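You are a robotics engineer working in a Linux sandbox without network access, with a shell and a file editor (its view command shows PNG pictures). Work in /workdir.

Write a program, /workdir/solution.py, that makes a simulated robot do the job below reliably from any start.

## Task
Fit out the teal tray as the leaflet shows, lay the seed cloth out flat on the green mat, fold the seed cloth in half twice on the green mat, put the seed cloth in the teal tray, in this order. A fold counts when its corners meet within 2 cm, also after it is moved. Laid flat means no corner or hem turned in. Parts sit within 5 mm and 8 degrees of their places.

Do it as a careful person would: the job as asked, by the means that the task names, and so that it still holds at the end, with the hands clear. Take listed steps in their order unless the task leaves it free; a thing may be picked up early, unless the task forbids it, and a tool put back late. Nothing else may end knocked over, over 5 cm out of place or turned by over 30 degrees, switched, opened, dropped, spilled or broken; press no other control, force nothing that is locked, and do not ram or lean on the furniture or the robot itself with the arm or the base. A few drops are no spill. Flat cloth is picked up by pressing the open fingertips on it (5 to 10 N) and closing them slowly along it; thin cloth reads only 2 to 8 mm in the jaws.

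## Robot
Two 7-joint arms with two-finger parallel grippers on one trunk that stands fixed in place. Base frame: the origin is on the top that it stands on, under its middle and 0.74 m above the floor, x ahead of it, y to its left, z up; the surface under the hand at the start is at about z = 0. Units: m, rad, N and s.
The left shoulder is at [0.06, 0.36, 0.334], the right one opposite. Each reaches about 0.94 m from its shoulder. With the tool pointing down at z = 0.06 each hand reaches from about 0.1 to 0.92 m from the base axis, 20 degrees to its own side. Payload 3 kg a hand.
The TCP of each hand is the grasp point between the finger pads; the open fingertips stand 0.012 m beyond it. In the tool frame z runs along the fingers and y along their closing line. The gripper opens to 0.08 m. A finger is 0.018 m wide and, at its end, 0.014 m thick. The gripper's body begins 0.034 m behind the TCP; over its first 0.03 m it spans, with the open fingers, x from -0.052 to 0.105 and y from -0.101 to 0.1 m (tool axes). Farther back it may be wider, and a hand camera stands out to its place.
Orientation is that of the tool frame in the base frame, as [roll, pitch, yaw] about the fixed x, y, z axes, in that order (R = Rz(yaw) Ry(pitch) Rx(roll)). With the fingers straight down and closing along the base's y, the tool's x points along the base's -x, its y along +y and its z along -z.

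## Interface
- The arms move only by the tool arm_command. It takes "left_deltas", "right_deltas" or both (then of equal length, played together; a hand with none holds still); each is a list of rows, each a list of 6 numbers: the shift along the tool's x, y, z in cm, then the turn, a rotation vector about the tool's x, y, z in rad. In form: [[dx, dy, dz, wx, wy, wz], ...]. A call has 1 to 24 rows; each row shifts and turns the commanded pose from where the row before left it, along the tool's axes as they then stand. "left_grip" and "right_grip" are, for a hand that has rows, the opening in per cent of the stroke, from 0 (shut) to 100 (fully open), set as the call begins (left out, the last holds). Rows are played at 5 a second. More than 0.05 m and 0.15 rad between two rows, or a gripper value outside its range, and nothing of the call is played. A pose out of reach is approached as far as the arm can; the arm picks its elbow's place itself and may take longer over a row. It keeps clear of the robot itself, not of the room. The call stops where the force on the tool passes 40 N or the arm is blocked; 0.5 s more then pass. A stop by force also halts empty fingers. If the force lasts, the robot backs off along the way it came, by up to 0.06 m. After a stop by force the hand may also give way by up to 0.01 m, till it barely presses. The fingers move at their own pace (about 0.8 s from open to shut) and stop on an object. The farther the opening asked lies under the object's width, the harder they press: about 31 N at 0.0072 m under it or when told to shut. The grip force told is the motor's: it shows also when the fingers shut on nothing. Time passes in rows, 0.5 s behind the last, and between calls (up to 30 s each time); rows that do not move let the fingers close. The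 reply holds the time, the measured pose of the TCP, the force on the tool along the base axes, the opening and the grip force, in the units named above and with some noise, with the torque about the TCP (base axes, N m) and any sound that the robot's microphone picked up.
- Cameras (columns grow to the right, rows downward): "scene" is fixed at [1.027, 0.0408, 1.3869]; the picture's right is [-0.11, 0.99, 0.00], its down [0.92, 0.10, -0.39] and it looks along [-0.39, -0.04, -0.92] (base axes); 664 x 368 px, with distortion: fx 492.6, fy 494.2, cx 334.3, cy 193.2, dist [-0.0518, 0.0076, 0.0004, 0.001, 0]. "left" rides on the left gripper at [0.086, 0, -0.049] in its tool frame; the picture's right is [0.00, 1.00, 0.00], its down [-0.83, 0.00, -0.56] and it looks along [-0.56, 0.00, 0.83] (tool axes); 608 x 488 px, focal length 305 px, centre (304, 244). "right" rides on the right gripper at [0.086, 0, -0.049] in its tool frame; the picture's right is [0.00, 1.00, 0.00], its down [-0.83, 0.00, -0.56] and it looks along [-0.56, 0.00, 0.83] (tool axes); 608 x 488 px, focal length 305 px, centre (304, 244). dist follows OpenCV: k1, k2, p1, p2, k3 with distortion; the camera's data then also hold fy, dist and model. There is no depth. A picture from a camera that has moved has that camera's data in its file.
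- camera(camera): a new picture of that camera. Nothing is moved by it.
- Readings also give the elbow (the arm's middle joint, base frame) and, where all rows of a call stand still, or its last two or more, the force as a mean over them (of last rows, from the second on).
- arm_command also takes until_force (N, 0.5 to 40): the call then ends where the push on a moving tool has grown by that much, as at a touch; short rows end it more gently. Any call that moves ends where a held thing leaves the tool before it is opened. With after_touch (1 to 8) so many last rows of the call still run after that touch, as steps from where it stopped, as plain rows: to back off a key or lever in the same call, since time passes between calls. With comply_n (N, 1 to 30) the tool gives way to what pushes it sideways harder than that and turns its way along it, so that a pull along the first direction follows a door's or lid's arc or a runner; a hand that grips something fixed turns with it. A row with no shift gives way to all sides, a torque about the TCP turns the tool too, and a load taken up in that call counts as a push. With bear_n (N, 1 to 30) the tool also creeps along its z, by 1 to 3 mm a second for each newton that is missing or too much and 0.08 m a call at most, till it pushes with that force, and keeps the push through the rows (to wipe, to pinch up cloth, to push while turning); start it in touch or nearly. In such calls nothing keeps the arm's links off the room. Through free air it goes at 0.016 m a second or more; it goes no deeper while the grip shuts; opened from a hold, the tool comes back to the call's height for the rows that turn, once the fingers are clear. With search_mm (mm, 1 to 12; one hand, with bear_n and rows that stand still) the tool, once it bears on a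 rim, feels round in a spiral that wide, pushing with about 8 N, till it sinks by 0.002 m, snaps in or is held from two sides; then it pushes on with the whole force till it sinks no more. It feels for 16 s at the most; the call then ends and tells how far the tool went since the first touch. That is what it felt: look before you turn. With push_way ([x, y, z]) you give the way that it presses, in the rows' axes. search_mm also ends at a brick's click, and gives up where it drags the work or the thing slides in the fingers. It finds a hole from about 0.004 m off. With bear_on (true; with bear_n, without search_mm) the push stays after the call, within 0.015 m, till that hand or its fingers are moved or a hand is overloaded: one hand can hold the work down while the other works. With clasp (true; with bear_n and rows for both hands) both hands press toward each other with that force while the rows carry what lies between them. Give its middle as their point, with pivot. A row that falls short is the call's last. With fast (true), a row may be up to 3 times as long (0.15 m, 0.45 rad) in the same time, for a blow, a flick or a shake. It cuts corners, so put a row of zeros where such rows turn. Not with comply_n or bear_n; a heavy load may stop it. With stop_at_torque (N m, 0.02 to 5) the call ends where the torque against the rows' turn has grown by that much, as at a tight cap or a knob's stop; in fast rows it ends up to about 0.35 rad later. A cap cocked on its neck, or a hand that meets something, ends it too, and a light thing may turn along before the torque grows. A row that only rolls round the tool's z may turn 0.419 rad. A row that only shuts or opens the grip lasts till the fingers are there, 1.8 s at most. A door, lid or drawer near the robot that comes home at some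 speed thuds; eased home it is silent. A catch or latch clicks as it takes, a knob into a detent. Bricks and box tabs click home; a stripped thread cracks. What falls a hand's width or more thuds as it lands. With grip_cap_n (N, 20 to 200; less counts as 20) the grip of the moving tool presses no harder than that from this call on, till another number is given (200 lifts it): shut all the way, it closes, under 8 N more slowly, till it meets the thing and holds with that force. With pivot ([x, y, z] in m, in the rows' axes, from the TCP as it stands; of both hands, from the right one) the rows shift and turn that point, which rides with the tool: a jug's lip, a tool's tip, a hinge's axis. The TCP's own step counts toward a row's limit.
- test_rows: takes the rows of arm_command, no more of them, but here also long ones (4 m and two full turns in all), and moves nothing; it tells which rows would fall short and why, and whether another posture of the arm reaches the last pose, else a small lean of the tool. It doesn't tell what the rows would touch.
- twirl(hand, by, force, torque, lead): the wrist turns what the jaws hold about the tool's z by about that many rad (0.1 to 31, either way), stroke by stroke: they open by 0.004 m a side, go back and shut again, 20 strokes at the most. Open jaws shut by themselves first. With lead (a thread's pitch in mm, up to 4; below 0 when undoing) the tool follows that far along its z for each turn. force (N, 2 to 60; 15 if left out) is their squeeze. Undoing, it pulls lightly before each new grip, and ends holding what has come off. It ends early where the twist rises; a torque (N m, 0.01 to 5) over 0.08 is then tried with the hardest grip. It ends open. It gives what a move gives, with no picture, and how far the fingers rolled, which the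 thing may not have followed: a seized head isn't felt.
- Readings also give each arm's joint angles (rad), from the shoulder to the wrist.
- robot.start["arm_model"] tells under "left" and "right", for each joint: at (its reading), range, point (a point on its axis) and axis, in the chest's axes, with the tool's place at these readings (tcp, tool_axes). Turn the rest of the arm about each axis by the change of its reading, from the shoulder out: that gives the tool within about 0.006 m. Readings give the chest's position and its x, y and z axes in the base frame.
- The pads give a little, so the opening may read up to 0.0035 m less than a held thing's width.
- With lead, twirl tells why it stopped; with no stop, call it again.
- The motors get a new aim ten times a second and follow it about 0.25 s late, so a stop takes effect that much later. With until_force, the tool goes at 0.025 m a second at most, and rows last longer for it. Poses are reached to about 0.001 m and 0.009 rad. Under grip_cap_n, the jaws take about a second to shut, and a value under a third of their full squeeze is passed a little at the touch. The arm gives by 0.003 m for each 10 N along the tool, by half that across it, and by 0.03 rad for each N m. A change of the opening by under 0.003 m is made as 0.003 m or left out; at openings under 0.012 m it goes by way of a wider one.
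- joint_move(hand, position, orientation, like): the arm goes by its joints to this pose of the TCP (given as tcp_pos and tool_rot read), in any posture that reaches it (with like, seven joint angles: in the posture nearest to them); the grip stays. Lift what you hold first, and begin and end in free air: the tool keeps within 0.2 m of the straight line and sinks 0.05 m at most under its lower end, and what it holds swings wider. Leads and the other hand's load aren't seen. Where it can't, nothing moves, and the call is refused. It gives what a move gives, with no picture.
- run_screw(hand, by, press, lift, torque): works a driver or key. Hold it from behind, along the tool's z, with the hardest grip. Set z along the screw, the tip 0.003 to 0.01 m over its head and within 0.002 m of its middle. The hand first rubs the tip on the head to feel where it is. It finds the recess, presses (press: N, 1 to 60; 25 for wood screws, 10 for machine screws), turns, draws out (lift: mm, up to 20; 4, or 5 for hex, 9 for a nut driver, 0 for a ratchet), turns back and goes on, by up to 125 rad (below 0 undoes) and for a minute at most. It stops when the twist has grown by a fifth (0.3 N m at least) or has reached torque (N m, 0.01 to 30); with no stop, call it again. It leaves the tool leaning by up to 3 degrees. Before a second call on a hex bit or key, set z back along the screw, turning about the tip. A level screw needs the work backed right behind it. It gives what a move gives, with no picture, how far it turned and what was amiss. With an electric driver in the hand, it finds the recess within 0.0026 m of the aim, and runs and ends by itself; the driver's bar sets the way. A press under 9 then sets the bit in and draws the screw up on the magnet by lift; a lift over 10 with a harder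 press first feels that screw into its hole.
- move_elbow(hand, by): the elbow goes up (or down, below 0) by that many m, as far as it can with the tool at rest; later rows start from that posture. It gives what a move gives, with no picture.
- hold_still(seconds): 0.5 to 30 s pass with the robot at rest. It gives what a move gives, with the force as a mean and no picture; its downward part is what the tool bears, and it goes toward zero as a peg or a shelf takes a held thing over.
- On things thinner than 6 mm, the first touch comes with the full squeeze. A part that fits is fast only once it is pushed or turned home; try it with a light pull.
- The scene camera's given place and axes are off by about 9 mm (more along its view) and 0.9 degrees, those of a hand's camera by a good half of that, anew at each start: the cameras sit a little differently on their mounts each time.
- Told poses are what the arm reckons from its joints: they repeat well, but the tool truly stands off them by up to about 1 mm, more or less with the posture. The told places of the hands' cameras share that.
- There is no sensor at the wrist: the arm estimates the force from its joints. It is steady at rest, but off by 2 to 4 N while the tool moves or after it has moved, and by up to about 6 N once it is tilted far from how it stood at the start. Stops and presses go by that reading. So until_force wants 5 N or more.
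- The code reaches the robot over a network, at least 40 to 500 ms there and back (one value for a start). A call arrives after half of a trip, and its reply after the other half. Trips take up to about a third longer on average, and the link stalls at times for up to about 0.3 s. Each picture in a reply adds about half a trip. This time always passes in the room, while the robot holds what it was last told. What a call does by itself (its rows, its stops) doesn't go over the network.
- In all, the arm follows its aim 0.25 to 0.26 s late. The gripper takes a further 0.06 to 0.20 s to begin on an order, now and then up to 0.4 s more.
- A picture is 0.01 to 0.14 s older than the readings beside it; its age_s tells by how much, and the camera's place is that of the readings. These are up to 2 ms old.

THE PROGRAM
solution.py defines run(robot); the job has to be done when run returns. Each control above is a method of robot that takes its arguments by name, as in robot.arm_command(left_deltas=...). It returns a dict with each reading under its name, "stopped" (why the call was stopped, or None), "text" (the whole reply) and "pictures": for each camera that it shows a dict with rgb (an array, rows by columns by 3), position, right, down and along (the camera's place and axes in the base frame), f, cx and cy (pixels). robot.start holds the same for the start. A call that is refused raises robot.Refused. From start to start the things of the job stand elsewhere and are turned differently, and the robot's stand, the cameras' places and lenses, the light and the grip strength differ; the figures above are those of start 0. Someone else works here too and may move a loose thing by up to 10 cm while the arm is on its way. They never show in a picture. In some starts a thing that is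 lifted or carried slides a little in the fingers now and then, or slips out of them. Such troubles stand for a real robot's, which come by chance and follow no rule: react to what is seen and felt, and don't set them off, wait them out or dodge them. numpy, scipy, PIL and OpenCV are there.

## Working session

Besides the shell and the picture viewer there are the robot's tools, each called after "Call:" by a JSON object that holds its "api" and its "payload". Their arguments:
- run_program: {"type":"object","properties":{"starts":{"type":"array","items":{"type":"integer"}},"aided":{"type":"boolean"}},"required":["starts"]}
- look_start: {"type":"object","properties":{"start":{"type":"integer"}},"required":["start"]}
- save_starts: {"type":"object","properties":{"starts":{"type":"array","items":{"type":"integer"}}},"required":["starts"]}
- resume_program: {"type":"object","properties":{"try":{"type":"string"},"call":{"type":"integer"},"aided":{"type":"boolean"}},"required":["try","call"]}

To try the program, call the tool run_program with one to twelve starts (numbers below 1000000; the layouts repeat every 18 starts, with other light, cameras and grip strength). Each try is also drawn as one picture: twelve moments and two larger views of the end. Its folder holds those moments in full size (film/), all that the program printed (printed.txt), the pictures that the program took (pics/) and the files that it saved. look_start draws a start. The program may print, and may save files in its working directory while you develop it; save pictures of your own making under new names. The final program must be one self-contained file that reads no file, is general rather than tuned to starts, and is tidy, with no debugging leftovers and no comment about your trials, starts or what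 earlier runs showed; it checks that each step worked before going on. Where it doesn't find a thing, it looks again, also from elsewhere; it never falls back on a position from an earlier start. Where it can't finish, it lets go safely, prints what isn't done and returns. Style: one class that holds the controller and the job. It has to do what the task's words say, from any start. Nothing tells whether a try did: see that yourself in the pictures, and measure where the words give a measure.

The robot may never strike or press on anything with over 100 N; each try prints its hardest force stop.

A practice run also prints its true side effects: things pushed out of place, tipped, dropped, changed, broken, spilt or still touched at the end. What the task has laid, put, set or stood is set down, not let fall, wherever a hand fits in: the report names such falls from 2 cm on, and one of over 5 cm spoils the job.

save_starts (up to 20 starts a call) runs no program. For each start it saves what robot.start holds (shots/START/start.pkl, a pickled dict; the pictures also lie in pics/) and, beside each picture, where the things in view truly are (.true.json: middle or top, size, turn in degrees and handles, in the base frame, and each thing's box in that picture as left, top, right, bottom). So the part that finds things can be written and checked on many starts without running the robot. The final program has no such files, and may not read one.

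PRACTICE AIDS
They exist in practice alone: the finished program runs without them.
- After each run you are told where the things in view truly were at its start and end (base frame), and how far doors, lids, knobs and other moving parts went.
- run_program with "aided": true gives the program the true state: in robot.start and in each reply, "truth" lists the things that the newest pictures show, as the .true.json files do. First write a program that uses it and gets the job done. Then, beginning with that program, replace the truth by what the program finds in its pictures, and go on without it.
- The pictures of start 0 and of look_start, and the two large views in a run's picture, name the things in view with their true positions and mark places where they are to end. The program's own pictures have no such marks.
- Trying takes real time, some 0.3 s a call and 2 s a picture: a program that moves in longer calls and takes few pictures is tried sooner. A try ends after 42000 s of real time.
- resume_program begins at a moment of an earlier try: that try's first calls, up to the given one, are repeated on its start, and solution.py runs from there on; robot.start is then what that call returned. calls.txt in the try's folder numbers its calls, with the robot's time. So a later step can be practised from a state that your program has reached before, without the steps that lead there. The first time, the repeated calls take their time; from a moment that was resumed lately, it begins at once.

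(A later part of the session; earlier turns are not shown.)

View /workdir/v/a.png

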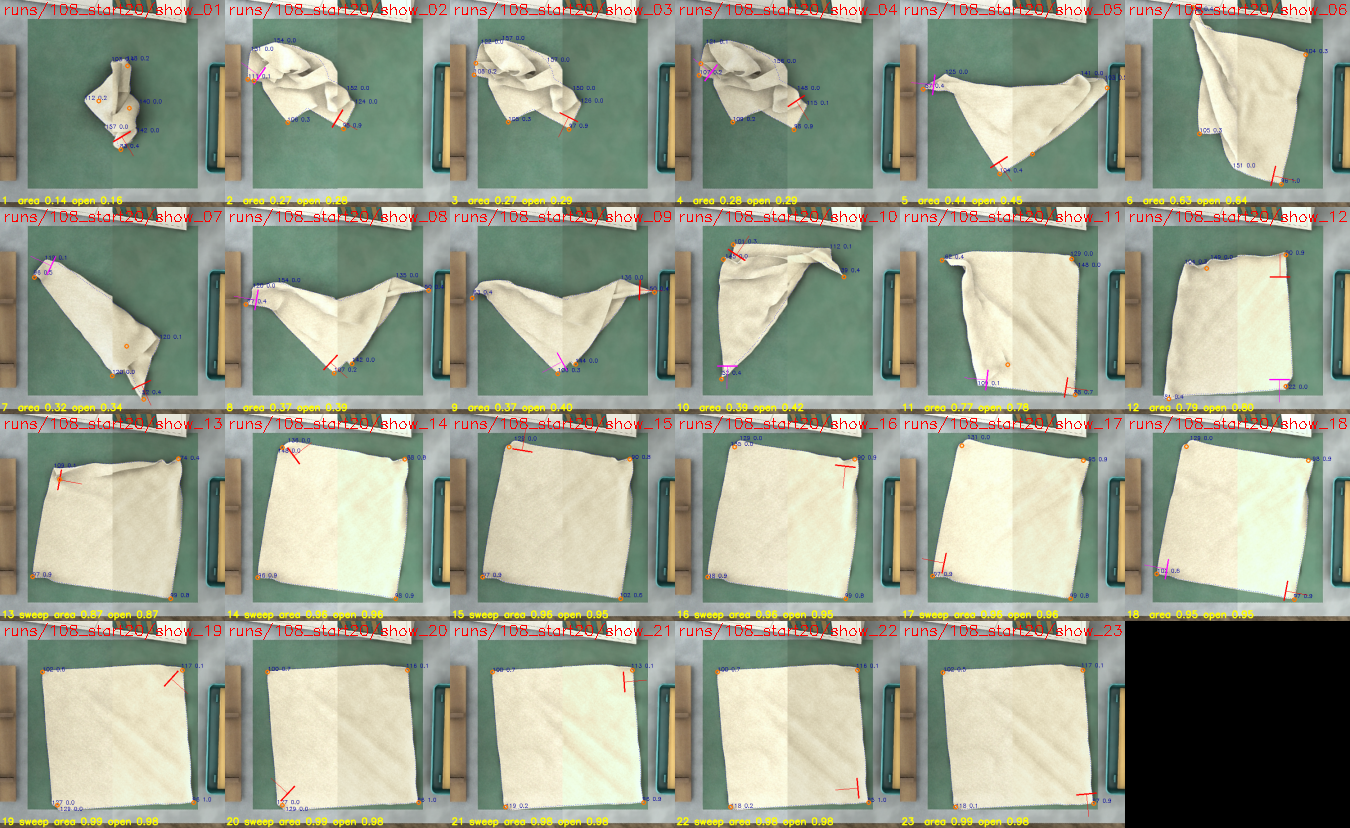

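```bash
cd /workdir && cat src/a_head.py src/e_class.py
```

```text
"""Fit out the sprouting tray, lay the seed cloth flat, fold it twice and put it in the tray."""
from contextlib import suppress
from itertools import combinations, product
from types import SimpleNamespace

import cv2
import numpy as np
from scipy.optimize import least_squares
from scipy.spatial.transform import Rotation

HANDS = ("left", "right")
SIDE = {"left": 1.0, "right": -1.0}
OTHER = {"left": "right", "right": "left"}
UP = np.array([0.0, 0.0, 1.0])
ROWS = 24

# The hand, in its tool frame (m).
TIP = 0.012
STROKE = 0.08
CAMERA_MOUNT = np.array([0.086, 0.0, -0.049])
FLIP = np.diag([-1.0, 1.0, -1.0])
HAND_BOXES = (((-0.034, -0.101, -0.12), (0.034, 0.101, -0.034)),
              ((-0.052, -0.025, -0.12), (0.105, 0.025, -0.034)))
# From the shoulder to the wrist: any nearer, and the elbow swings back to the wall.
REACH = (0.35, 0.79)
SAFE_HEIGHT = 0.17
# Nearer to its shoulder than this, an arm is too stiff to press gently on the table.
STIFF_RANGE = 0.425

# The things of the job (m).
CLOTH = 0.313
TRAY = np.array([0.229, 0.229, 0.031])
TRAY_FLOOR = 0.004
SLOTS = (0.078, 0.026, -0.026, -0.078)
POCKET = np.array([-0.1218, 0.0])
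POCKET_FLOOR = 0.012
POCKET_THROAT = 0.0295
BOARD = np.array([0.3, 0.2, 0.008])
RIBS = (-0.04, 0.1)
HOLDER = np.array([-0.1395, 0.03])
LATH = np.array([0.218, 0.024, 0.012])
PLATE = np.array([0.002, 0.056, 0.032])
STAKE = np.array([0.002, 0.014, 0.05])
PLATE_HEIGHT = STAKE[2] + PLATE[2] / 2

# A pinch across a hem: how far inside it the inner fingertip stands, and the opening (m).
HEM_DEPTH = 0.034
HEM_OPENING = 0.044
# The opening with which the folded cloth is taken, and what four layers read at least in the jaws.
WIDE_OPENING = 0.07
FOUR_LAYERS = 0.0025
# The opening that straddles the folded cloth's ridge, and how much deeper than the spine that then sits in the jaws.
RIDGE_OPENING = 0.06
RIDGE_DEPTH = 0.008
# How far inside a hem the shut fingers stand as they begin to smooth it out.
SWEEP_DEPTH = 0.085

STEPS = ("fit out the tray", "lay the cloth flat", "fold the cloth twice", "put the cloth in the tray")
# How often a thing is tried: failures in a row, rounds of looking for laths, passes and
# sweeps in laying the cloth flat, and fresh starts with the cloth.
GIVE_UP = 4
ROUNDS = 16
PASSES = 24
SWEEPS = 6
FRESH_STARTS = 5

# The mat's colour as log(G/R), log(G/B); every picture is balanced to it.
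MAT_CHROMA = np.array([0.27, 0.16])


# ---------------------------------------------------------------- geometry

def unit(v):
    v = np.asarray(v, float)
    return v / np.maximum(np.linalg.norm(v, axis=-1, keepdims=True), 1e-12)


def wrap(angle, period=2 * np.pi):
    return (angle + period / 2) % period - period / 2


def ramp(values, low, high):
    return np.clip((values - low) / (high - low), 0, 1)


def heading(v):
    return float(np.arctan2(v[1], v[0]))


def way(angle):
    return np.array([np.cos(angle), np.sin(angle)])


def cross(a, b):
    return a[..., 0] * b[..., 1] - a[..., 1] * b[..., 0]


def at(xy, z):
    xy = np.asarray(xy, float)[..., :2]
    return np.concatenate([xy, np.broadcast_to(z, xy.shape[:-1])[..., None]], -1)


def turned(yaw, pitch=0.0, roll=0.0):
    return Rotation.from_euler("xyz", [roll, pitch, yaw]).as_matrix()


def pose(xy, z, yaw, pitch=0.0, roll=0.0):
    """A hand's pose: fingers down, the camera behind them as seen along yaw.

    Pitch swings the fingertips ahead and roll swings them to the left. Yaw is not wrapped.
    """
    return np.array([xy[0], xy[1], z, yaw, pitch, roll], float)


def leaning(xy, z, yaw, lean):
    """A pose whose fingertips are swung away from the robot, whatever its yaw."""
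    return pose(xy, z, yaw, lean * np.cos(yaw), -lean * np.sin(yaw))


def tool_axes(p):
    return Rotation.from_euler("yxz", [-p[4], p[5], p[3]]).as_matrix() @ FLIP


def raised(p, by):
    return p + [0, 0, by, 0, 0, 0]


def backed(p, by):
    """A pose drawn back along its fingers."""
    return p - [*(by * tool_axes(p)[:, 2]), 0, 0, 0]


def shifted(p, by):
    return p + [by[0], by[1], 0, 0, 0, 0]


def left_of(v):
    return np.array([-v[1], v[0]])


def beside(place, offset, z):
    """The upright place at an offset in a thing's own level axes."""
    return pose(place[:2] + turned(place[3])[:2, :2] @ offset, z, place[3])


def bringing(held, goal):
    """The hand's pose that has a thing at a goal, given the thing's place in the hand's upright axes."""
    p = pose(goal, goal[2], goal[3] - held[3], held[4] - goal[4], goal[5])
    p[:3] -= tool_axes(p) @ FLIP @ held[:3]
    return p


def camera_pose(xy, z, yaw, pitch=0.0, roll=0.0):
    """The pose that puts a hand's camera at a point."""
    p = pose(xy, z, yaw, pitch, roll)
    p[:3] -= tool_axes(p) @ CAMERA_MOUNT
    return p


def in_steps(paths, step):
    """The hands' paths, cut alike into steps that are short enough for a row."""
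    lines = {hand: [path[:1]] for hand, path in paths.items()}
    for leg in range(1, len(next(iter(paths.values())))):
        spans = [path[leg] - path[leg - 1] for path in paths.values()]
        count = max(max(np.linalg.norm(span[:3]) / step, np.linalg.norm(span[3:]) / 0.125, 1) for span in spans)
        for hand, path in paths.items():
            lines[hand].append(np.linspace(path[leg - 1], path[leg], int(np.ceil(count)) + 1)[1:])
    return {hand: np.vstack(line) for hand, line in lines.items()}


def outline(corners, spacing, inset=0.0):
    """Points along a level polygon (anticlockwise), with their tangents and outward normals."""
    points, tangents = [], []
    for a, b in zip(corners, np.roll(corners, -1, 0)):
        length = np.linalg.norm(b - a)
        steps = np.linspace(inset, length - inset, spacing)[:, None]
        points.append(a + steps * unit(b - a))
        tangents.append(np.tile(unit(b - a), (spacing, 1)))
    tangents = np.vstack(tangents)
    return np.vstack(points), tangents, np.cross(tangents, UP)


def rectangle(centre, yaw, length, width, z=0.0):
    signs = np.array([[-1, -1], [1, -1], [1, 1], [-1, 1]])
    return at(np.asarray(centre)[:2] + (signs * [length / 2, width / 2]) @ turned(yaw)[:2, :2].T, z)


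# ---------------------------------------------------------------- room for the hands

def hand_points(p):
    """Points on the hand's body and camera at a pose."""
    local = [np.array(list(product(*(np.linspace(a, b, n) for a, b, n in zip(low, high, counts)))))
             for (low, high), counts in zip(HAND_BOXES, ((3, 9, 3), (7, 3, 3)))]
    return p[:3] + np.vstack(local) @ tool_axes(p).T


def finger_points(p, opening):
    """Points on the ends of the two fingers at a pose."""
    spans = [sign * (opening / 2 + thick) for sign in (-1, 1) for thick in (0.0, 0.007, 0.014)]
    return p[:3] + np.array(list(product((-0.009, 0.0, 0.009), spans, (TIP,)))) @ tool_axes(p).T


def beyond_box(points, place, size):
    """Roughly how far points are beside an upright box."""
    return (np.abs((points[:, :2] - place[:2]) @ turned(place[3])[:2, :2]) - np.array(size[:2]) / 2).max(1)


def shoulder(hand):
    return np.array([0.06, 0.36 * SIDE[hand]])


def arm_of(hand, p):
    """From the shoulder to the wrist, as seen from above."""
    return p[:2] - 0.3 * tool_axes(p)[:2, 2] - shoulder(hand)


def in_reach(hand, p, margin=0.3):
    """Whether the wrist gets to a pose, and the last joint is in range there."""
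    arm = arm_of(hand, p)
    twist = SIDE[hand] * (p[3] - heading(arm))
    return REACH[0] < np.linalg.norm(arm) < REACH[1] and -3.64 + margin < twist < 2.07 - margin


def gap_between(left, right):
    """Roughly the least room between the two hands and forearms."""
    hands, arms = [], []
    for hand, p in zip(HANDS, (left, right)):
        hands.append(hand_points(p))
        wrist = p[:3] - 0.31 * tool_axes(p)[:, 2]
        back = shoulder(hand) - wrist[:2]
        rise = np.interp(np.linalg.norm(back), (0.35, 0.6, 0.8), (1.3, 0.6, 0.15))
        forearm = [wrist + at(unit(back) * d, rise * max(d - 0.09, 0.0)) for d in np.linspace(0, 0.33, 12)]
        housing = wrist + at(0.088 * unit(back) + 0.055 * left_of(unit(back)), 0.0)
        arms.append(np.vstack([np.linspace(p[:3] - 0.13 * tool_axes(p)[:, 2], wrist, 7), forearm, housing]))

    def least(a, b):
        return np.linalg.norm(a[:, None] - b, axis=-1).min()

    return min(least(*hands) - 0.005, least(*arms) - 0.115,
               least(hands[0], arms[1]) - 0.06, least(hands[1], arms[0]) - 0.06)


def tilt(side, yaw, thickness, opening):
    """The roll that has the fingertip on one side so much higher than the other."""
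    return np.sign(cross(way(yaw), side)) * thickness / (max(opening, 0.016) + 0.014)


def closing(opening):
    """The openings by which the jaws close slowly."""
    return [*np.linspace(opening, 0.0055, round(opening / 0.009) + 1), 0.0]


def hem_grip(hem, inward, yaw):
    """A pinch across a hem: one fingertip stays on the cloth while the other scrapes the hem up to it."""
    stages = [(pose(hem + (HEM_DEPTH - gap / 2) * inward, TIP + 0.01, yaw), gap) for gap in closing(HEM_OPENING)]
    return SimpleNamespace(pose=stages[0][0], opening=HEM_OPENING, stages=stages, astride=False)


def plain_grip(point, yaw, edge=None, pitch=0.0, opening=HEM_OPENING, height=0.0):
    """A pinch that gathers the cloth from both sides; it is astride where both fingertips stand beside the cloth."""
    p = pose(point, TIP + 0.01 + height, yaw, pitch)
    astride = edge is not None and not any(encloses(edge, tip) for tip in finger_points(p, opening + 0.006))
    return SimpleNamespace(pose=p, opening=opening, stages=[(p, gap) for gap in closing(opening)], astride=astride)


def stroke_to(hem, outward, yaw):
    """The poses of a stroke out over a hem, each with its opening.

    The inner fingertip stays where it is, and the outer one glides a layer higher.
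    """
    return [(pose(hem + (opening / 2 - SWEEP_DEPTH) * outward, TIP + 0.003, yaw, 0.0, tilt(outward, yaw, 0.0026, opening)), opening)
            for opening in np.linspace(0.0, STROKE, 4)]


class Trouble(Exception):
    """A step of the job did not work."""


class Slip(Trouble):
    """A hand lost what it held."""


class SproutingTrayJob:
    """The controller and the job."""

    def __init__(self, robot):
        self.robot = robot
        self.state = robot.start
        self.aim = {hand: np.zeros(6) for hand in HANDS}
        self.aim = {hand: self.measured(hand) for hand in HANDS}
        self.gains = {hand: np.ones(3, np.float32) for hand in HANDS}
        self.mounts = {hand: np.zeros(6) for hand in HANDS}
        self.mat = self.leaflet = self.tray = self.board = self.label = self.clearance = None
        self.laths = []
        self.misses = []
        self.done = 0

    # ------------------------------------------------------------ motion

    def measured(self, hand):
        axes = Rotation.from_euler("xyz", self.state[hand + "_tool_rot"]).as_matrix()
        pitch, roll, yaw = Rotation.from_matrix(axes @ FLIP).as_euler("yxz")
        p = self.state[hand + "_tcp_pos"]
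        return pose(p, p[2], self.aim[hand][3] + wrap(yaw - self.aim[hand][3]), -pitch, roll)

    def width(self, hand):
        return self.state[hand + "_gripper_width"]

    def force(self, hand):
        return np.array(self.state.get(hand + "_mean force", self.state[hand + "_force"]))

    def move(self, paths, step=0.045, opening=None, rest=0, **options):
        """Move hands together through their poses; returns why they were stopped, if they were.

        Cloth that settles in the jaws stops a call as if it had left them; the move then goes on.
        """
        if opening is not None:
            options.update({hand + "_grip": float(np.clip(100 * opening / STROKE, 0, 100)) for hand in paths})
        for _ in range(GIVE_UP):
            paths = self.play(in_steps({hand: np.vstack([self.aim[hand], path]) for hand, path in paths.items()}, step), rest, options)
            if "left the tool" not in (self.state["stopped"] or "") or not all(map(self.holds, paths)):
                break
        return self.state["stopped"]

    def play(self, lines, rest, options):
        """Play lines of poses row by row; returns what is left of them after a stop."""
        rows = {hand: [self.row(a, b) for a, b in zip(line, line[1:])] + [[0.0] * 6] * rest for hand, line in lines.items()}
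        last = len(next(iter(lines.values()))) - 1
        for first in range(0, last + rest, ROWS):
            self.state = self.robot.arm_command(**{hand + "_deltas": rows[hand][first:first + ROWS] for hand in lines}, **options)
            end, settled = min(first + ROWS, last), rest and first + ROWS > last
            for hand, line in lines.items():
                reached = self.measured(hand)
                astray = np.linalg.norm((reached - line[end])[:3]) > (0.002 if settled else 0.008)
                self.aim[hand] = reached if astray or self.state["stopped"] or "bear_n" in options else line[end]
            offs = np.max([np.linalg.norm((line - self.aim[hand])[:, :3], axis=1) for hand, line in lines.items()], 0)
            if self.state["stopped"] or offs[end] > 0.03:
                end = min(first + offs[min(first, last):end + 1].argmin() + 1, last)
                break
        return {hand: line[end:] for hand, line in lines.items()}

    @staticmethod
    def row(start, end):
        axes = tool_axes(start)
        turn = Rotation.from_matrix(axes.T @ tool_axes(end)).as_rotvec()
        return [float(v) for v in (*(100 * (end - start)[:3] @ axes), *turn)]

    def holds(self, hand):
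        return self.width(hand) > 0.0008

    def carry(self, paths, **options):
        """Move hands that hold something, and go no further if they lose it, are stopped or fall short."""
        stopped = self.move(paths, **options)
        if not all(map(self.holds, paths)):
            raise Slip("what was held slipped from the fingers")
        short = max(np.linalg.norm((np.atleast_2d(path)[-1] - self.aim[hand])[:3]) for hand, path in paths.items())
        if (stopped or short > 0.02) and "until_force" not in options:
            raise Trouble(stopped or "a hand could not get to its place")

    def stay(self, hands, rows=1, **options):
        return self.move({hand: self.aim[hand] for hand in hands}, rest=rows - 1, **options)

    def unwind(self):
        """Bring raised arms that have wound themselves round at the shoulder back to their plain posture."""
        for hand, p in self.aim.items():
            if abs(self.state[hand + "_joint angles"][2]) > 0.55 and p[2] > 0.16:
                out = SIDE[hand] * heading(arm_of(hand, p))
                try:
                    self.state = self.robot.joint_move(
                        hand=hand, position=p[:3].tolist(), like=[-out, 0.0, 0.0, 2.2, 0.0, 1.0, SIDE[hand] * p[3] - out],
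                        orientation=Rotation.from_matrix(tool_axes(p)).as_euler("xyz").tolist())
                except self.robot.Refused:
                    continue

    def look(self, hand):
        return self.corrected(make_view(self.robot.camera(camera=hand)["pictures"][hand], hand, self.width(hand)))

    def corrected(self, view):
        view.rgb = np.where(view.rgb.min(-1, keepdims=True) > 250, view.rgb, view.rgb * self.gains[view.hand])
        return remounted(view, self.mounts[view.hand])

    def boxes(self, skip=None):
        """The rigid things on the table, as places and sizes of boxes that stand on it."""
        boxes = [(lath, (*LATH[:2], lath_ends(lath)[:, 2].max() + LATH[2] / 2)) for lath in self.laths if lath is not skip]
        if self.board is not None:
            boxes += [(self.board, BOARD)] + [(beside(self.board, (x, 0.0), 0.0), (0.008, BOARD[1], 0.016)) for x in RIBS]
        if self.tray is not None:
            boxes += [(self.tray, (*TRAY[:2], TRAY_FLOOR)), (beside(self.tray, POCKET, 0.0), (0.014, 0.026, 0.034))]
            for sign in (-1, 1):
                boxes += [(beside(self.tray, (0.113 * sign, 0.0), 0.0), (0.004, *TRAY[1:])),
                          (beside(self.tray, (0.0, 0.113 * sign), 0.0), (TRAY[0], 0.004, TRAY[2]))]
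        if self.label is not None and self.label is not skip:
            boxes.append((self.label, (0.01, PLATE[1], self.label[2] + PLATE[2] / 2)))
        return boxes

    def room_at(self, p, opening=None, skip=None):
        """The least room between a hand and the rigid things; its fingers count if an opening is given."""
        points = hand_points(p) if opening is None else np.vstack([hand_points(p), finger_points(p, opening)])
        rooms = [points[:, 1].min() - (self.mat[1] - 0.65)]
        if self.leaflet is not None:
            ahead = points[:, :2] @ self.leaflet.normal - self.leaflet.depth + 0.48 * points[:, 2]
            aside = np.abs(points[:, 1] - self.mat[1]) - 0.28
            rooms.append(np.max([0.9 * ahead, aside, points[:, 2] - 0.27], 0).min())
        rooms += [np.maximum(beyond_box(points, place, size), points[:, 2] - size[2]).min() for place, size in self.boxes(skip)]
        return min(rooms)

    # ------------------------------------------------------------ finding the way about

    def survey(self):
        """Find the mat, and calibrate both cameras on its edges."""
        self.move({hand: camera_pose((0.44, 0.24 * SIDE[hand]), 0.40, 0.0, -0.3) for hand in HANDS}, opening=STROKE)
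        views = [self.look(hand) for hand in HANDS]
        mat = locate_mat(views)
        if mat is None:
            raise Trouble("the green mat was not found")
        for ahead, aside, z, yaw in ((0.0, 0.26, 0.27, 1.57), (0.15, 0.2, 0.32, 2.6)):
            self.move({hand: camera_pose(mat[:2] + [ahead, aside * SIDE[hand]], z, -yaw * SIDE[hand], -0.1)
                       for hand in HANDS})
            views += [self.look(hand) for hand in HANDS]
        self.gains, self.mounts, self.mat, share = calibrate(views, mat)
```

```bash
cd /workdir && cat src/f_parts.py
```

```text
        self.leaflet = locate_leaflet([self.corrected(view) for view in views[2:4]], self.mat)

    def table(self, pitch=0.004):
        return table_grid((0.16, self.mat[1] - 0.64), (self.mat[0] + 0.27, self.mat[1] + 0.56), pitch)

    def seat(self, slot):
        return beside(self.tray, (0.0, slot), TRAY_FLOOR + LATH[2] / 2)

    def look_round(self, wider=0.0):
        """Find the tray, the board, the laths and the free part of the mat, from three sides."""
        self.rise(HANDS)
        views = []
        for x, aside, z, yaw, pitch in ((0.41, 0.38, 0.33, 0.4, -0.2), (0.5, 0.47, 0.33, 1.57, -0.15), (0.66, 0.25, 0.31, 2.8, -0.1)):
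            self.move({hand: camera_pose((x, self.mat[1] + max(aside - wider, 0.25) * SIDE[hand]), z + wider / 2, -yaw * SIDE[hand], pitch)
                       for hand in HANDS}, opening=STROKE)
            views += [self.look(hand) for hand in HANDS]
            self.unwind()
        grid = self.table()
        allowed = np.ones(grid.shape[:2], np.float32)
        if self.leaflet is not None:
            allowed[(grid @ self.leaflet.normal < self.leaflet.depth) & (np.abs(grid[..., 1] - self.mat[1]) < 0.24)] = 0
        self.tray = locate_tray(views[0::2], grid)
        self.board = locate_board(views[1::2], grid[:-15])
        self.laths = locate_laths(views, grid, allowed, [] if self.tray is None else [self.seat(slot) for slot in SLOTS])
        green = np.any([sample(mat_mask(view.rgb).astype(np.float32), project(view, at(grid, 0.0))) > 0.5 for view in views], 0)
        taken = (covered(grid - self.mat[:2], self.mat[2], np.full(2, self.mat[3] - 0.02), 0.004) > 0.5) & ~green
        self.clearance = 0.004 * cv2.distanceTransform((~taken).astype(np.uint8), cv2.DIST_L2, 3)
        PARTS(self)

    def see_tray(self, hand):
        """Find the tray afresh from above; returns the view."""
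        for z in (0.27, 0.37, 0.3):
            self.travel(hand, camera_pose(beside(self.tray, (-0.06, 0.0), 0.0), z, self.tray[3], -0.25))
            view = self.look(hand)
            tray = locate_tray([view], self.table())
            if tray is not None:
                moved, self.tray = np.linalg.norm((tray - self.tray)[:2]), tray
                TRAYERR(self)
                if moved < 0.02:
                    return view
        raise Trouble("the tray was not found")

    def tray_stayed(self, hand):
        """Whether the tray is still where it was seen."""
        tray, share = fit_tray([self.look(hand)], self.tray)
        NOTE('   stayed', np.round((tray - self.tray)[[0, 1, 3]] * 1000, 1), round(share, 2))
        ahead, aside = (tray - self.tray)[:2] @ turned(self.tray[3])[:2, :2]
        return share > 0.3 and abs(ahead) < 0.01 and abs(aside) < 0.004

    # ------------------------------------------------------------ moving rigid things

    def rise(self, hands):
        low = {hand: raised(self.aim[hand], SAFE_HEIGHT - self.aim[hand][2]) for hand in hands
               if self.aim[hand][2] < SAFE_HEIGHT - 0.03}
        if low:
            self.move(low, step=0.03)

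    def travel(self, hand, goal):
        """Take one hand to a pose by a way that is clear of the table's things, and park the other."""
        other, start = OTHER[hand], self.aim[hand]
        holding = self.width(hand) < STROKE - 0.01 and self.state[hand + "_grasp_force"] > 5
        self.rise([other])
        parked = pose((0.5, self.mat[1] + SIDE[other] * 0.53 + 0.03), 0.38, -0.3 * SIDE[other])
        if np.linalg.norm(self.aim[other] - parked) > 0.02:
            self.move({other: parked})
        ends = [raised(p, max(SAFE_HEIGHT - p[2], 0.0)) for p in (start, goal)]
        path = [ends[0], *(shifted(p, (max(0.46 - p[0], 0.0), 0.0)) for p in ends), ends[1], goal]
        if np.linalg.norm((goal - start)[:2]) < 0.12 and min(start[2], goal[2]) > 0.1:
            path = [goal]
        path = [p for p, before in zip(path, [start] + path) if np.linalg.norm(p - before) > 1e-4] or [goal]
        (self.carry if holding else self.move)({hand: path}, step=0.035, rest=1)
        if np.linalg.norm(self.aim[hand] - goal) > 0.004:
            self.move({hand: raised(self.aim[hand], max(0.2 - self.aim[hand][2], 0.0))})
            self.unwind()
            self.move({hand: [ends[1], goal]}, step=0.025, rest=1)
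        if np.linalg.norm(self.aim[hand] - goal) > 0.004:
            raise Trouble("the " + hand + " hand could not get to its place")

    def lower(self, hand, goal, clear):
        """Bring a hand down to a pose, feeling its way over the last stretch; returns by how much it fell short."""
        if self.aim[hand][2] > goal[2] + clear + 0.002 and self.move({hand: raised(goal, clear)}, step=0.02):
            return clear
        for _ in range(4):
            before = self.measured(hand)[2]
            self.move({hand: goal}, step=0.004, until_force=7)
            if self.measured(hand)[2] - goal[2] < 0.006 or before - self.measured(hand)[2] < 0.003:
                break
        LOG('lowered', self, [hand])
        return self.measured(hand)[2] - goal[2]

    def release(self, hand, opening):
        self.stay([hand], 1, opening=opening)
        self.move({hand: shifted(raised(self.aim[hand], 0.06), -0.06 * tool_axes(self.aim[hand])[:2, 2])}, step=0.02)

    def set_down(self, hand):
        """Lower whatever a hand holds on to the mat, and let it go."""
        place = pose(self.mat[:2] + [0.03, 0.06 * SIDE[hand]], TIP + 0.004, self.aim[hand][3])
        self.move({hand: [raised(self.aim[hand], max(0.22 - self.aim[hand][2], 0.0)), raised(place, max(self.aim[hand][2], 0.2))]})
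        self.lower(hand, pose(self.aim[hand], place[2], *self.aim[hand][3:]), 0.1)
        self.release(hand, min(self.width(hand) + 0.03, STROKE))

    # ------------------------------------------------------------ the laths

    def lath_grips(self, hand, lath, offsets):
        """The ways in which a hand can take a lath, the best first; an offset puts its middle ahead of the fingers."""
        grips, boxes = [], self.boxes(lath)
        jaws = ((0.046, 0.0), (0.039, 0.0), (0.032, 0.0), (0.036, 0.005), (0.036, -0.005))
        for turns, offset, (opening, aside) in product(range(-2, 3), offsets, jaws):
            place = pose(lath, lath[2], lath[3] + turns * np.pi, lath[4] * (-1) ** turns)
            p = bringing(pose((offset, aside), 0.0, 0.0), place)
            if not in_reach(hand, p):
                continue
            tips = finger_points(p, opening)
            floor = max([0.001] + [size[2] for box, size in boxes if beyond_box(tips, box, size).min() < 0.0025])
            depth = min(p[2] - floor - 0.0015, 0.003)
            bite = depth + (0.006 if abs(lath[5]) < 0.25 else 0.003 if abs(lath[5]) < 1.0 else 0.009)
            p[2] += TIP - depth
            missed = sum(np.linalg.norm((miss - p)[:2]) < 0.012 for miss in self.misses)
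            if self.room_at(p, skip=lath) > 0.008 and self.room_at(raised(p, 0.1), STROKE) > 0.008 and bite > -0.001:
                worth = 100 * bite + 10 * opening - 20 * abs(aside) - 2 * abs(offset) - 0.05 * abs(p[3] + SIDE[hand] * 0.9) - 0.4 * missed
                grips.append(SimpleNamespace(pose=p, opening=opening, bite=bite, worth=worth,
                                             held=pose((offset, 0.0), depth - TIP, 0.0)))
        return sorted(grips, key=lambda grip: -grip.worth)

    def seating_grips(self, lath):
        """The grips with which the left hand can put a lath straight into the tray."""
        grips = self.lath_grips("left", lath, (0.04,)) if abs(lath[5]) < 0.3 and abs(lath[4]) < 0.04 else []
        return [grip for grip in grips if grip.bite > 0.007 and np.linalg.norm(grip.pose[:2] - shoulder("left")) < 0.75]

    def take_lath(self, hand, lath, grip):
        """Take a lath, after a last look at it from just above."""
        self.move({hand: self.aim[hand]}, opening=STROKE)
        self.travel(hand, raised(grip.pose, 0.1))
        view = self.look(hand)
        now, share = fit_lath([view], [yellowness(view)], lath, [0.01, 0.01, FIXED, 0.05, FIXED, FIXED], (16, 8, 4, 2))
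        NOTE('   hover', hand, np.round((now - lath)[[0, 1, 3]] * 1000, 1), round(share, 2), 'bite %.1f open %.0f s %.0f' % (grip.bite * 1000, grip.opening * 1000, grip.held[0] * 1000))
        if share < 0.25 or np.linalg.norm((now - lath)[:2]) > 0.025:
            raise Trouble("the lath is no longer where it was seen")
        goal = shifted(grip.pose, now - lath) + [0, 0, 0, now[3] - lath[3], 0, 0]
        goal[:2] += (turned(now[3] - lath[3]) - np.eye(3))[:2, :2] @ (grip.pose - lath)[:2]
        self.stay([hand], 1, opening=grip.opening)
        short = self.lower(hand, goal, 0.025)
        if short < grip.bite - 0.0015:
            self.stay([hand], 1, opening=0.0)
            LOG('shut', self, [hand])
            self.move({hand: raised(self.aim[hand], 0.008)}, step=0.004)
            if 0.008 < self.width(hand) < 0.029:
                self.laths = [other for other in self.laths if other is not lath]
                self.carry({hand: raised(self.aim[hand], 0.06)}, step=0.02)
                LOG('lifted', self, [hand])
                return grip.held - [0, 0, max(short, 0.0), 0, 0, 0]
        self.misses.append(grip.pose)
        self.release(hand, grip.opening)
        raise Trouble("a lath could not be taken")

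    def free_place(self, hand, held):
        """Where on the mat a hand can lay its lath for the left hand."""
        places = np.array([pose(self.mat[:2] + [x, y], LATH[2] / 2, yaw)
                           for x, y, yaw in product(*[np.arange(-0.165, 0.17, 0.015)] * 2, np.pi / 4 * np.arange(-4, 5))])
        along, across = (places[:, None, :2] + np.linspace(-0.109, 0.109, 9)[:, None] * way(places[:, 3] + turn).T[:, None]
                         for turn in (0.0, np.pi / 2))
        own, hands = (sample(self.clearance, (spots - self.table()[0, 0])[..., ::-1] / 0.004, 1.0) for spots in (along, across))
        worth = (np.minimum(own.min(1), 0.07) + 0.01 * np.minimum(hands / 0.02, 1).sum(1)
                 - 0.003 * np.abs(places[:, 3] - self.aim[hand][3]) - 0.1 * np.abs(places[:, 1] - self.mat[1] - 0.08))
        for k in np.argsort(-worth):
            if (own[k].min() < 0.02 or np.abs(along[k] - self.mat[:2]).max() > self.mat[3] / 2 - 0.03
                    or any(beyond_box(along[k], box, size).min() < 0.05 for box, size in self.boxes())):
                continue
            p = bringing(held, places[k])
            if in_reach(hand, p) and self.room_at(p) > 0.003 and self.seating_grips(places[k]):
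                return places[k]
        raise Trouble("there is no room on the mat for a lath")

    def lay_lath(self, hand, held):
        """Lay a held lath flat on the mat; returns its place. One that is held on edge is then tipped over."""
        place = self.free_place(hand, held)
        goal = bringing(held, place)
        NOTE('   stage', np.round(place, 3), np.round(goal, 3))
        if self.width(hand) > 0.017:
            self.travel(hand, raised(goal, 0.1))
            self.lower(hand, raised(goal, -0.002), 0.018)
        else:
            side = left_of(way(goal[3])) * np.sign(cross(way(goal[3]), self.mat[:2] - goal[:2]) or 1.0)
            goal = shifted(goal, -0.018 * side)
            self.travel(hand, raised(goal, 0.1))
            self.lower(hand, raised(goal, 0.004), 0.018)
            self.stay([hand], 1, opening=0.05)
            start = pose(goal, TIP + 0.018, goal[3])
            self.move({hand: [start, shifted(start, 0.036 * side)]}, step=0.006, rest=1)
        self.release(hand, 0.05)
        return place

    def lath_in_hand(self, hand, held):
        """How a lath lies in a hand, seen against the mat, or None if its end is out of sight."""
        self.carry({hand: shifted(self.aim[hand], -0.2 * left_of(way(self.tray[3])))}, rest=1)
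        view = seen_from_hand(self.look(hand), self.measured(hand))
        image = yellowness(view)
        points = np.linspace([-0.095, 0, 0], [-0.03, 0, 0], 131) + [0, 0, held[2]]
        yellow = sample(image, project(view, points)[None])[0] > 0.3
        if yellow[:12].any() or not yellow.any():
            return None
        guess = held + [points[yellow.argmax(), 0] + LATH[0] / 2 - held[0], 0, 0, 0, 0, 0]
        now, share = fit_lath([view], [image], guess, [0.01, 0.001, 0.002, FIXED, 0.05, FIXED], (24, 10, 5, 3), LATH - [0.001, 0.0013, 0.001])
        NOTE('   in hand', np.round(now * 1000, 1), round(share, 2), round(held[2] * 1000, 1))
        return now * [1, 0, 1, 0, 1, 0] if share > 0.4 else None

    def seat_lath(self, held, slot):
        """Lower the left hand's lath into a slot."""
        hand = "left"
        for _ in range(3):
            self.see_tray(hand)
            now = self.lath_in_hand(hand, held)
            if now is None:
                break
            goal = bringing(now, self.seat(slot))
            self.carry({hand: [raised(goal, 0.12), raised(goal, 0.07)]}, step=0.03, rest=1)
            if self.tray_stayed(hand):
                short = self.lower(hand, raised(goal, -0.003), 0.04) - 0.003
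                NOTE('   short %.1f' % (short * 1000))
                if short < 0.005 and self.holds(hand):
                    self.release(hand, 0.031)
                    return
            self.carry({hand: raised(self.aim[hand], 0.05)}, step=0.02)
        self.lay_lath(hand, held)

    def bring_lath(self, loose, slot):
        """Bring the handiest of the loose laths into a slot, by way of the mat if need be."""
        direct = [(grip.worth, lath, grip) for lath in loose for grip in self.seating_grips(lath)[:1]]
        if not direct:
            options = [(grip.worth - 2 * np.linalg.norm(lath[:2] - self.mat[:2]) - np.linalg.norm(lath[:2] - shoulder(hand)), hand, lath, grip)
                       for lath in loose for hand in HANDS for grip in self.lath_grips(hand, lath, np.arange(-0.09, 0.091, 0.015))[:1]]
            if not options:
                raise Trouble("no loose lath can be reached")
            _, hand, lath, grip = max(options, key=lambda option: option[0])
            lath = self.lay_lath(hand, self.take_lath(hand, lath, grip))
            direct = [(0.0, lath, self.seating_grips(lath)[0])]
        _, lath, grip = max(direct, key=lambda option: option[0])
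        held = self.take_lath("left", lath, grip)
        if self.width("left") > 0.019:
            self.seat_lath(held, slot)
        else:
            self.lay_lath("left", held)

    def fit_laths(self):
        """Fill the tray's four slots."""
        failures = 0
        for _ in range(ROUNDS):
            self.look_round(0.07 * (failures % 3))
            try:
                if self.tray is None:
                    raise Trouble("the tray was not found")
                self.label = None if self.board is None else beside(self.board, HOLDER, BOARD[2] + PLATE_HEIGHT)
                slots = [slot_of(lath, self.tray) for lath in self.laths]
                empty = [slot for slot in SLOTS if slot not in slots]
                if not empty:
                    return
                self.bring_lath([lath for lath, slot in zip(self.laths, slots) if slot is None], empty[0])
                failures = 0
            except Trouble as trouble:
                NOTE('TROUBLE', trouble)
                failures += 1
                if failures > GIVE_UP: raise
        raise Trouble("the laths are not all in their slots")

    # ------------------------------------------------------------ the label

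    def see_label(self, hand, label, lean, height):
        """Look from above at a label that should stand at a place; returns where it stands, or None."""
        self.travel(hand, raised(pose(label, label[2], label[3], lean), height))
        place, share = fit_label(self.look(hand), label, [0.006, 0.006, FIXED, 0.05, FIXED, FIXED], 0.034)
        NOTE('   label', np.round(place * 1000, 1), round(share, 2), [(t['centre'], t['yaw'], t['tilt']) for t in TRUE(self, 'white seed label')])
        return place if share > 0.5 else None

    def take_label(self, hand, lean):
        """Take the label by the edges of its plate; returns its place in the hand."""
        self.move({hand: self.aim[hand]}, opening=STROKE)
        for height in (0.09, 0.05):
            place = self.see_label(hand, self.label, lean, height)
            if place is None:
                raise Trouble("the label was not found")
            self.label = place
        held = pose((0.0, 0.0), -0.004, 0.0, lean)
        if self.lower(hand, bringing(held, place), 0.03) < 0.005:
            self.stay([hand], 1, opening=0.0)
            LOG('shut', self, [hand])
            if abs(self.width(hand) - PLATE[1]) < 0.006:
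                self.label = None
                self.carry({hand: raised(self.aim[hand], 0.035)}, step=0.008)
                return held
        self.release(hand, STROKE)
        raise Trouble("the label could not be taken")

    def seat_label(self, hand, held):
        """Lower a held label into the tray's pocket."""
        for _ in range(5):
            self.see_tray(hand)
            seat = beside(self.tray, POCKET, POCKET_FLOOR + PLATE_HEIGHT)
            self.carry({hand: [raised(bringing(held, seat), z) for z in (0.09, 0.042)]}, step=0.025, rest=1)
            view = self.look(hand)
            now, share = fit_label(seen_from_hand(view, self.measured(hand)), held, [0.002, 0.001, 0.002, 0.05, 0.1, 0.02], 0.0)
            pocket = locate_pocket(view, self.tray)
            NOTE('   in hand', np.round(now * 1000, 1).tolist(), round(share, 2), None if pocket is None else np.round((pocket - seat[:2]) * 1000, 1))
            held = now if share > 0.5 else held
            if pocket is not None:
                seat[:2] = pocket
                goal = bringing(held, seat)
                self.carry({hand: raised(goal, 0.032)}, step=0.005, rest=1)
                if self.lower(hand, raised(goal, -0.005), 0.04) > 0.012:
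                    self.stay([hand], 3, bear_n=12, search_mm=4, push_way=(-UP @ tool_axes(goal)).tolist())
                    LOG('searched', self, [hand])
                    self.lower(hand, pose(self.aim[hand], goal[2] - 0.005, *goal[3:]), 0.04)
                NOTE('   short %.1f' % ((self.measured(hand)[2] - goal[2]) * 1000))
                if abs(self.measured(hand)[2] - goal[2]) < 0.0042 and self.holds(hand):
                    self.release(hand, 0.07)
                    self.label = seat
                    return
            self.carry({hand: raised(self.aim[hand], 0.04)}, step=0.01)
        raise Trouble("the label would not go into the pocket")

    def fit_label(self):
        """Move the label from its holder on the board to the tray's pocket."""
        for attempt in range(GIVE_UP):
            if attempt:
                self.look_round(0.07 * (attempt % 3))
            if self.tray is None or self.board is None:
                continue
            self.label = beside(self.board, HOLDER, BOARD[2] + PLATE_HEIGHT)
            pocket = beside(self.tray, POCKET, 0.0)
            _, hand, lean = min((max(abs(np.linalg.norm(arm_of(hand, pose(p, 0.0, p[3], lean))) - 0.54) for p in (pocket, self.label))
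                                 + 0.1 * abs(lean), hand, lean) for hand in HANDS for lean in (-0.2, -0.1, 0.0, 0.1, 0.2))
            NOTE('   label by', hand, lean)
            try:
                held = self.take_label(hand, lean)
            except Trouble as trouble:
                NOTE('TROUBLE', trouble)
                continue
            self.seat_label(hand, held)
            if any(self.see_label(hand, self.label, lean, height) is not None for height in (0.08, 0.05)):
                return
        raise Trouble("the label is not in the tray's pocket")
```

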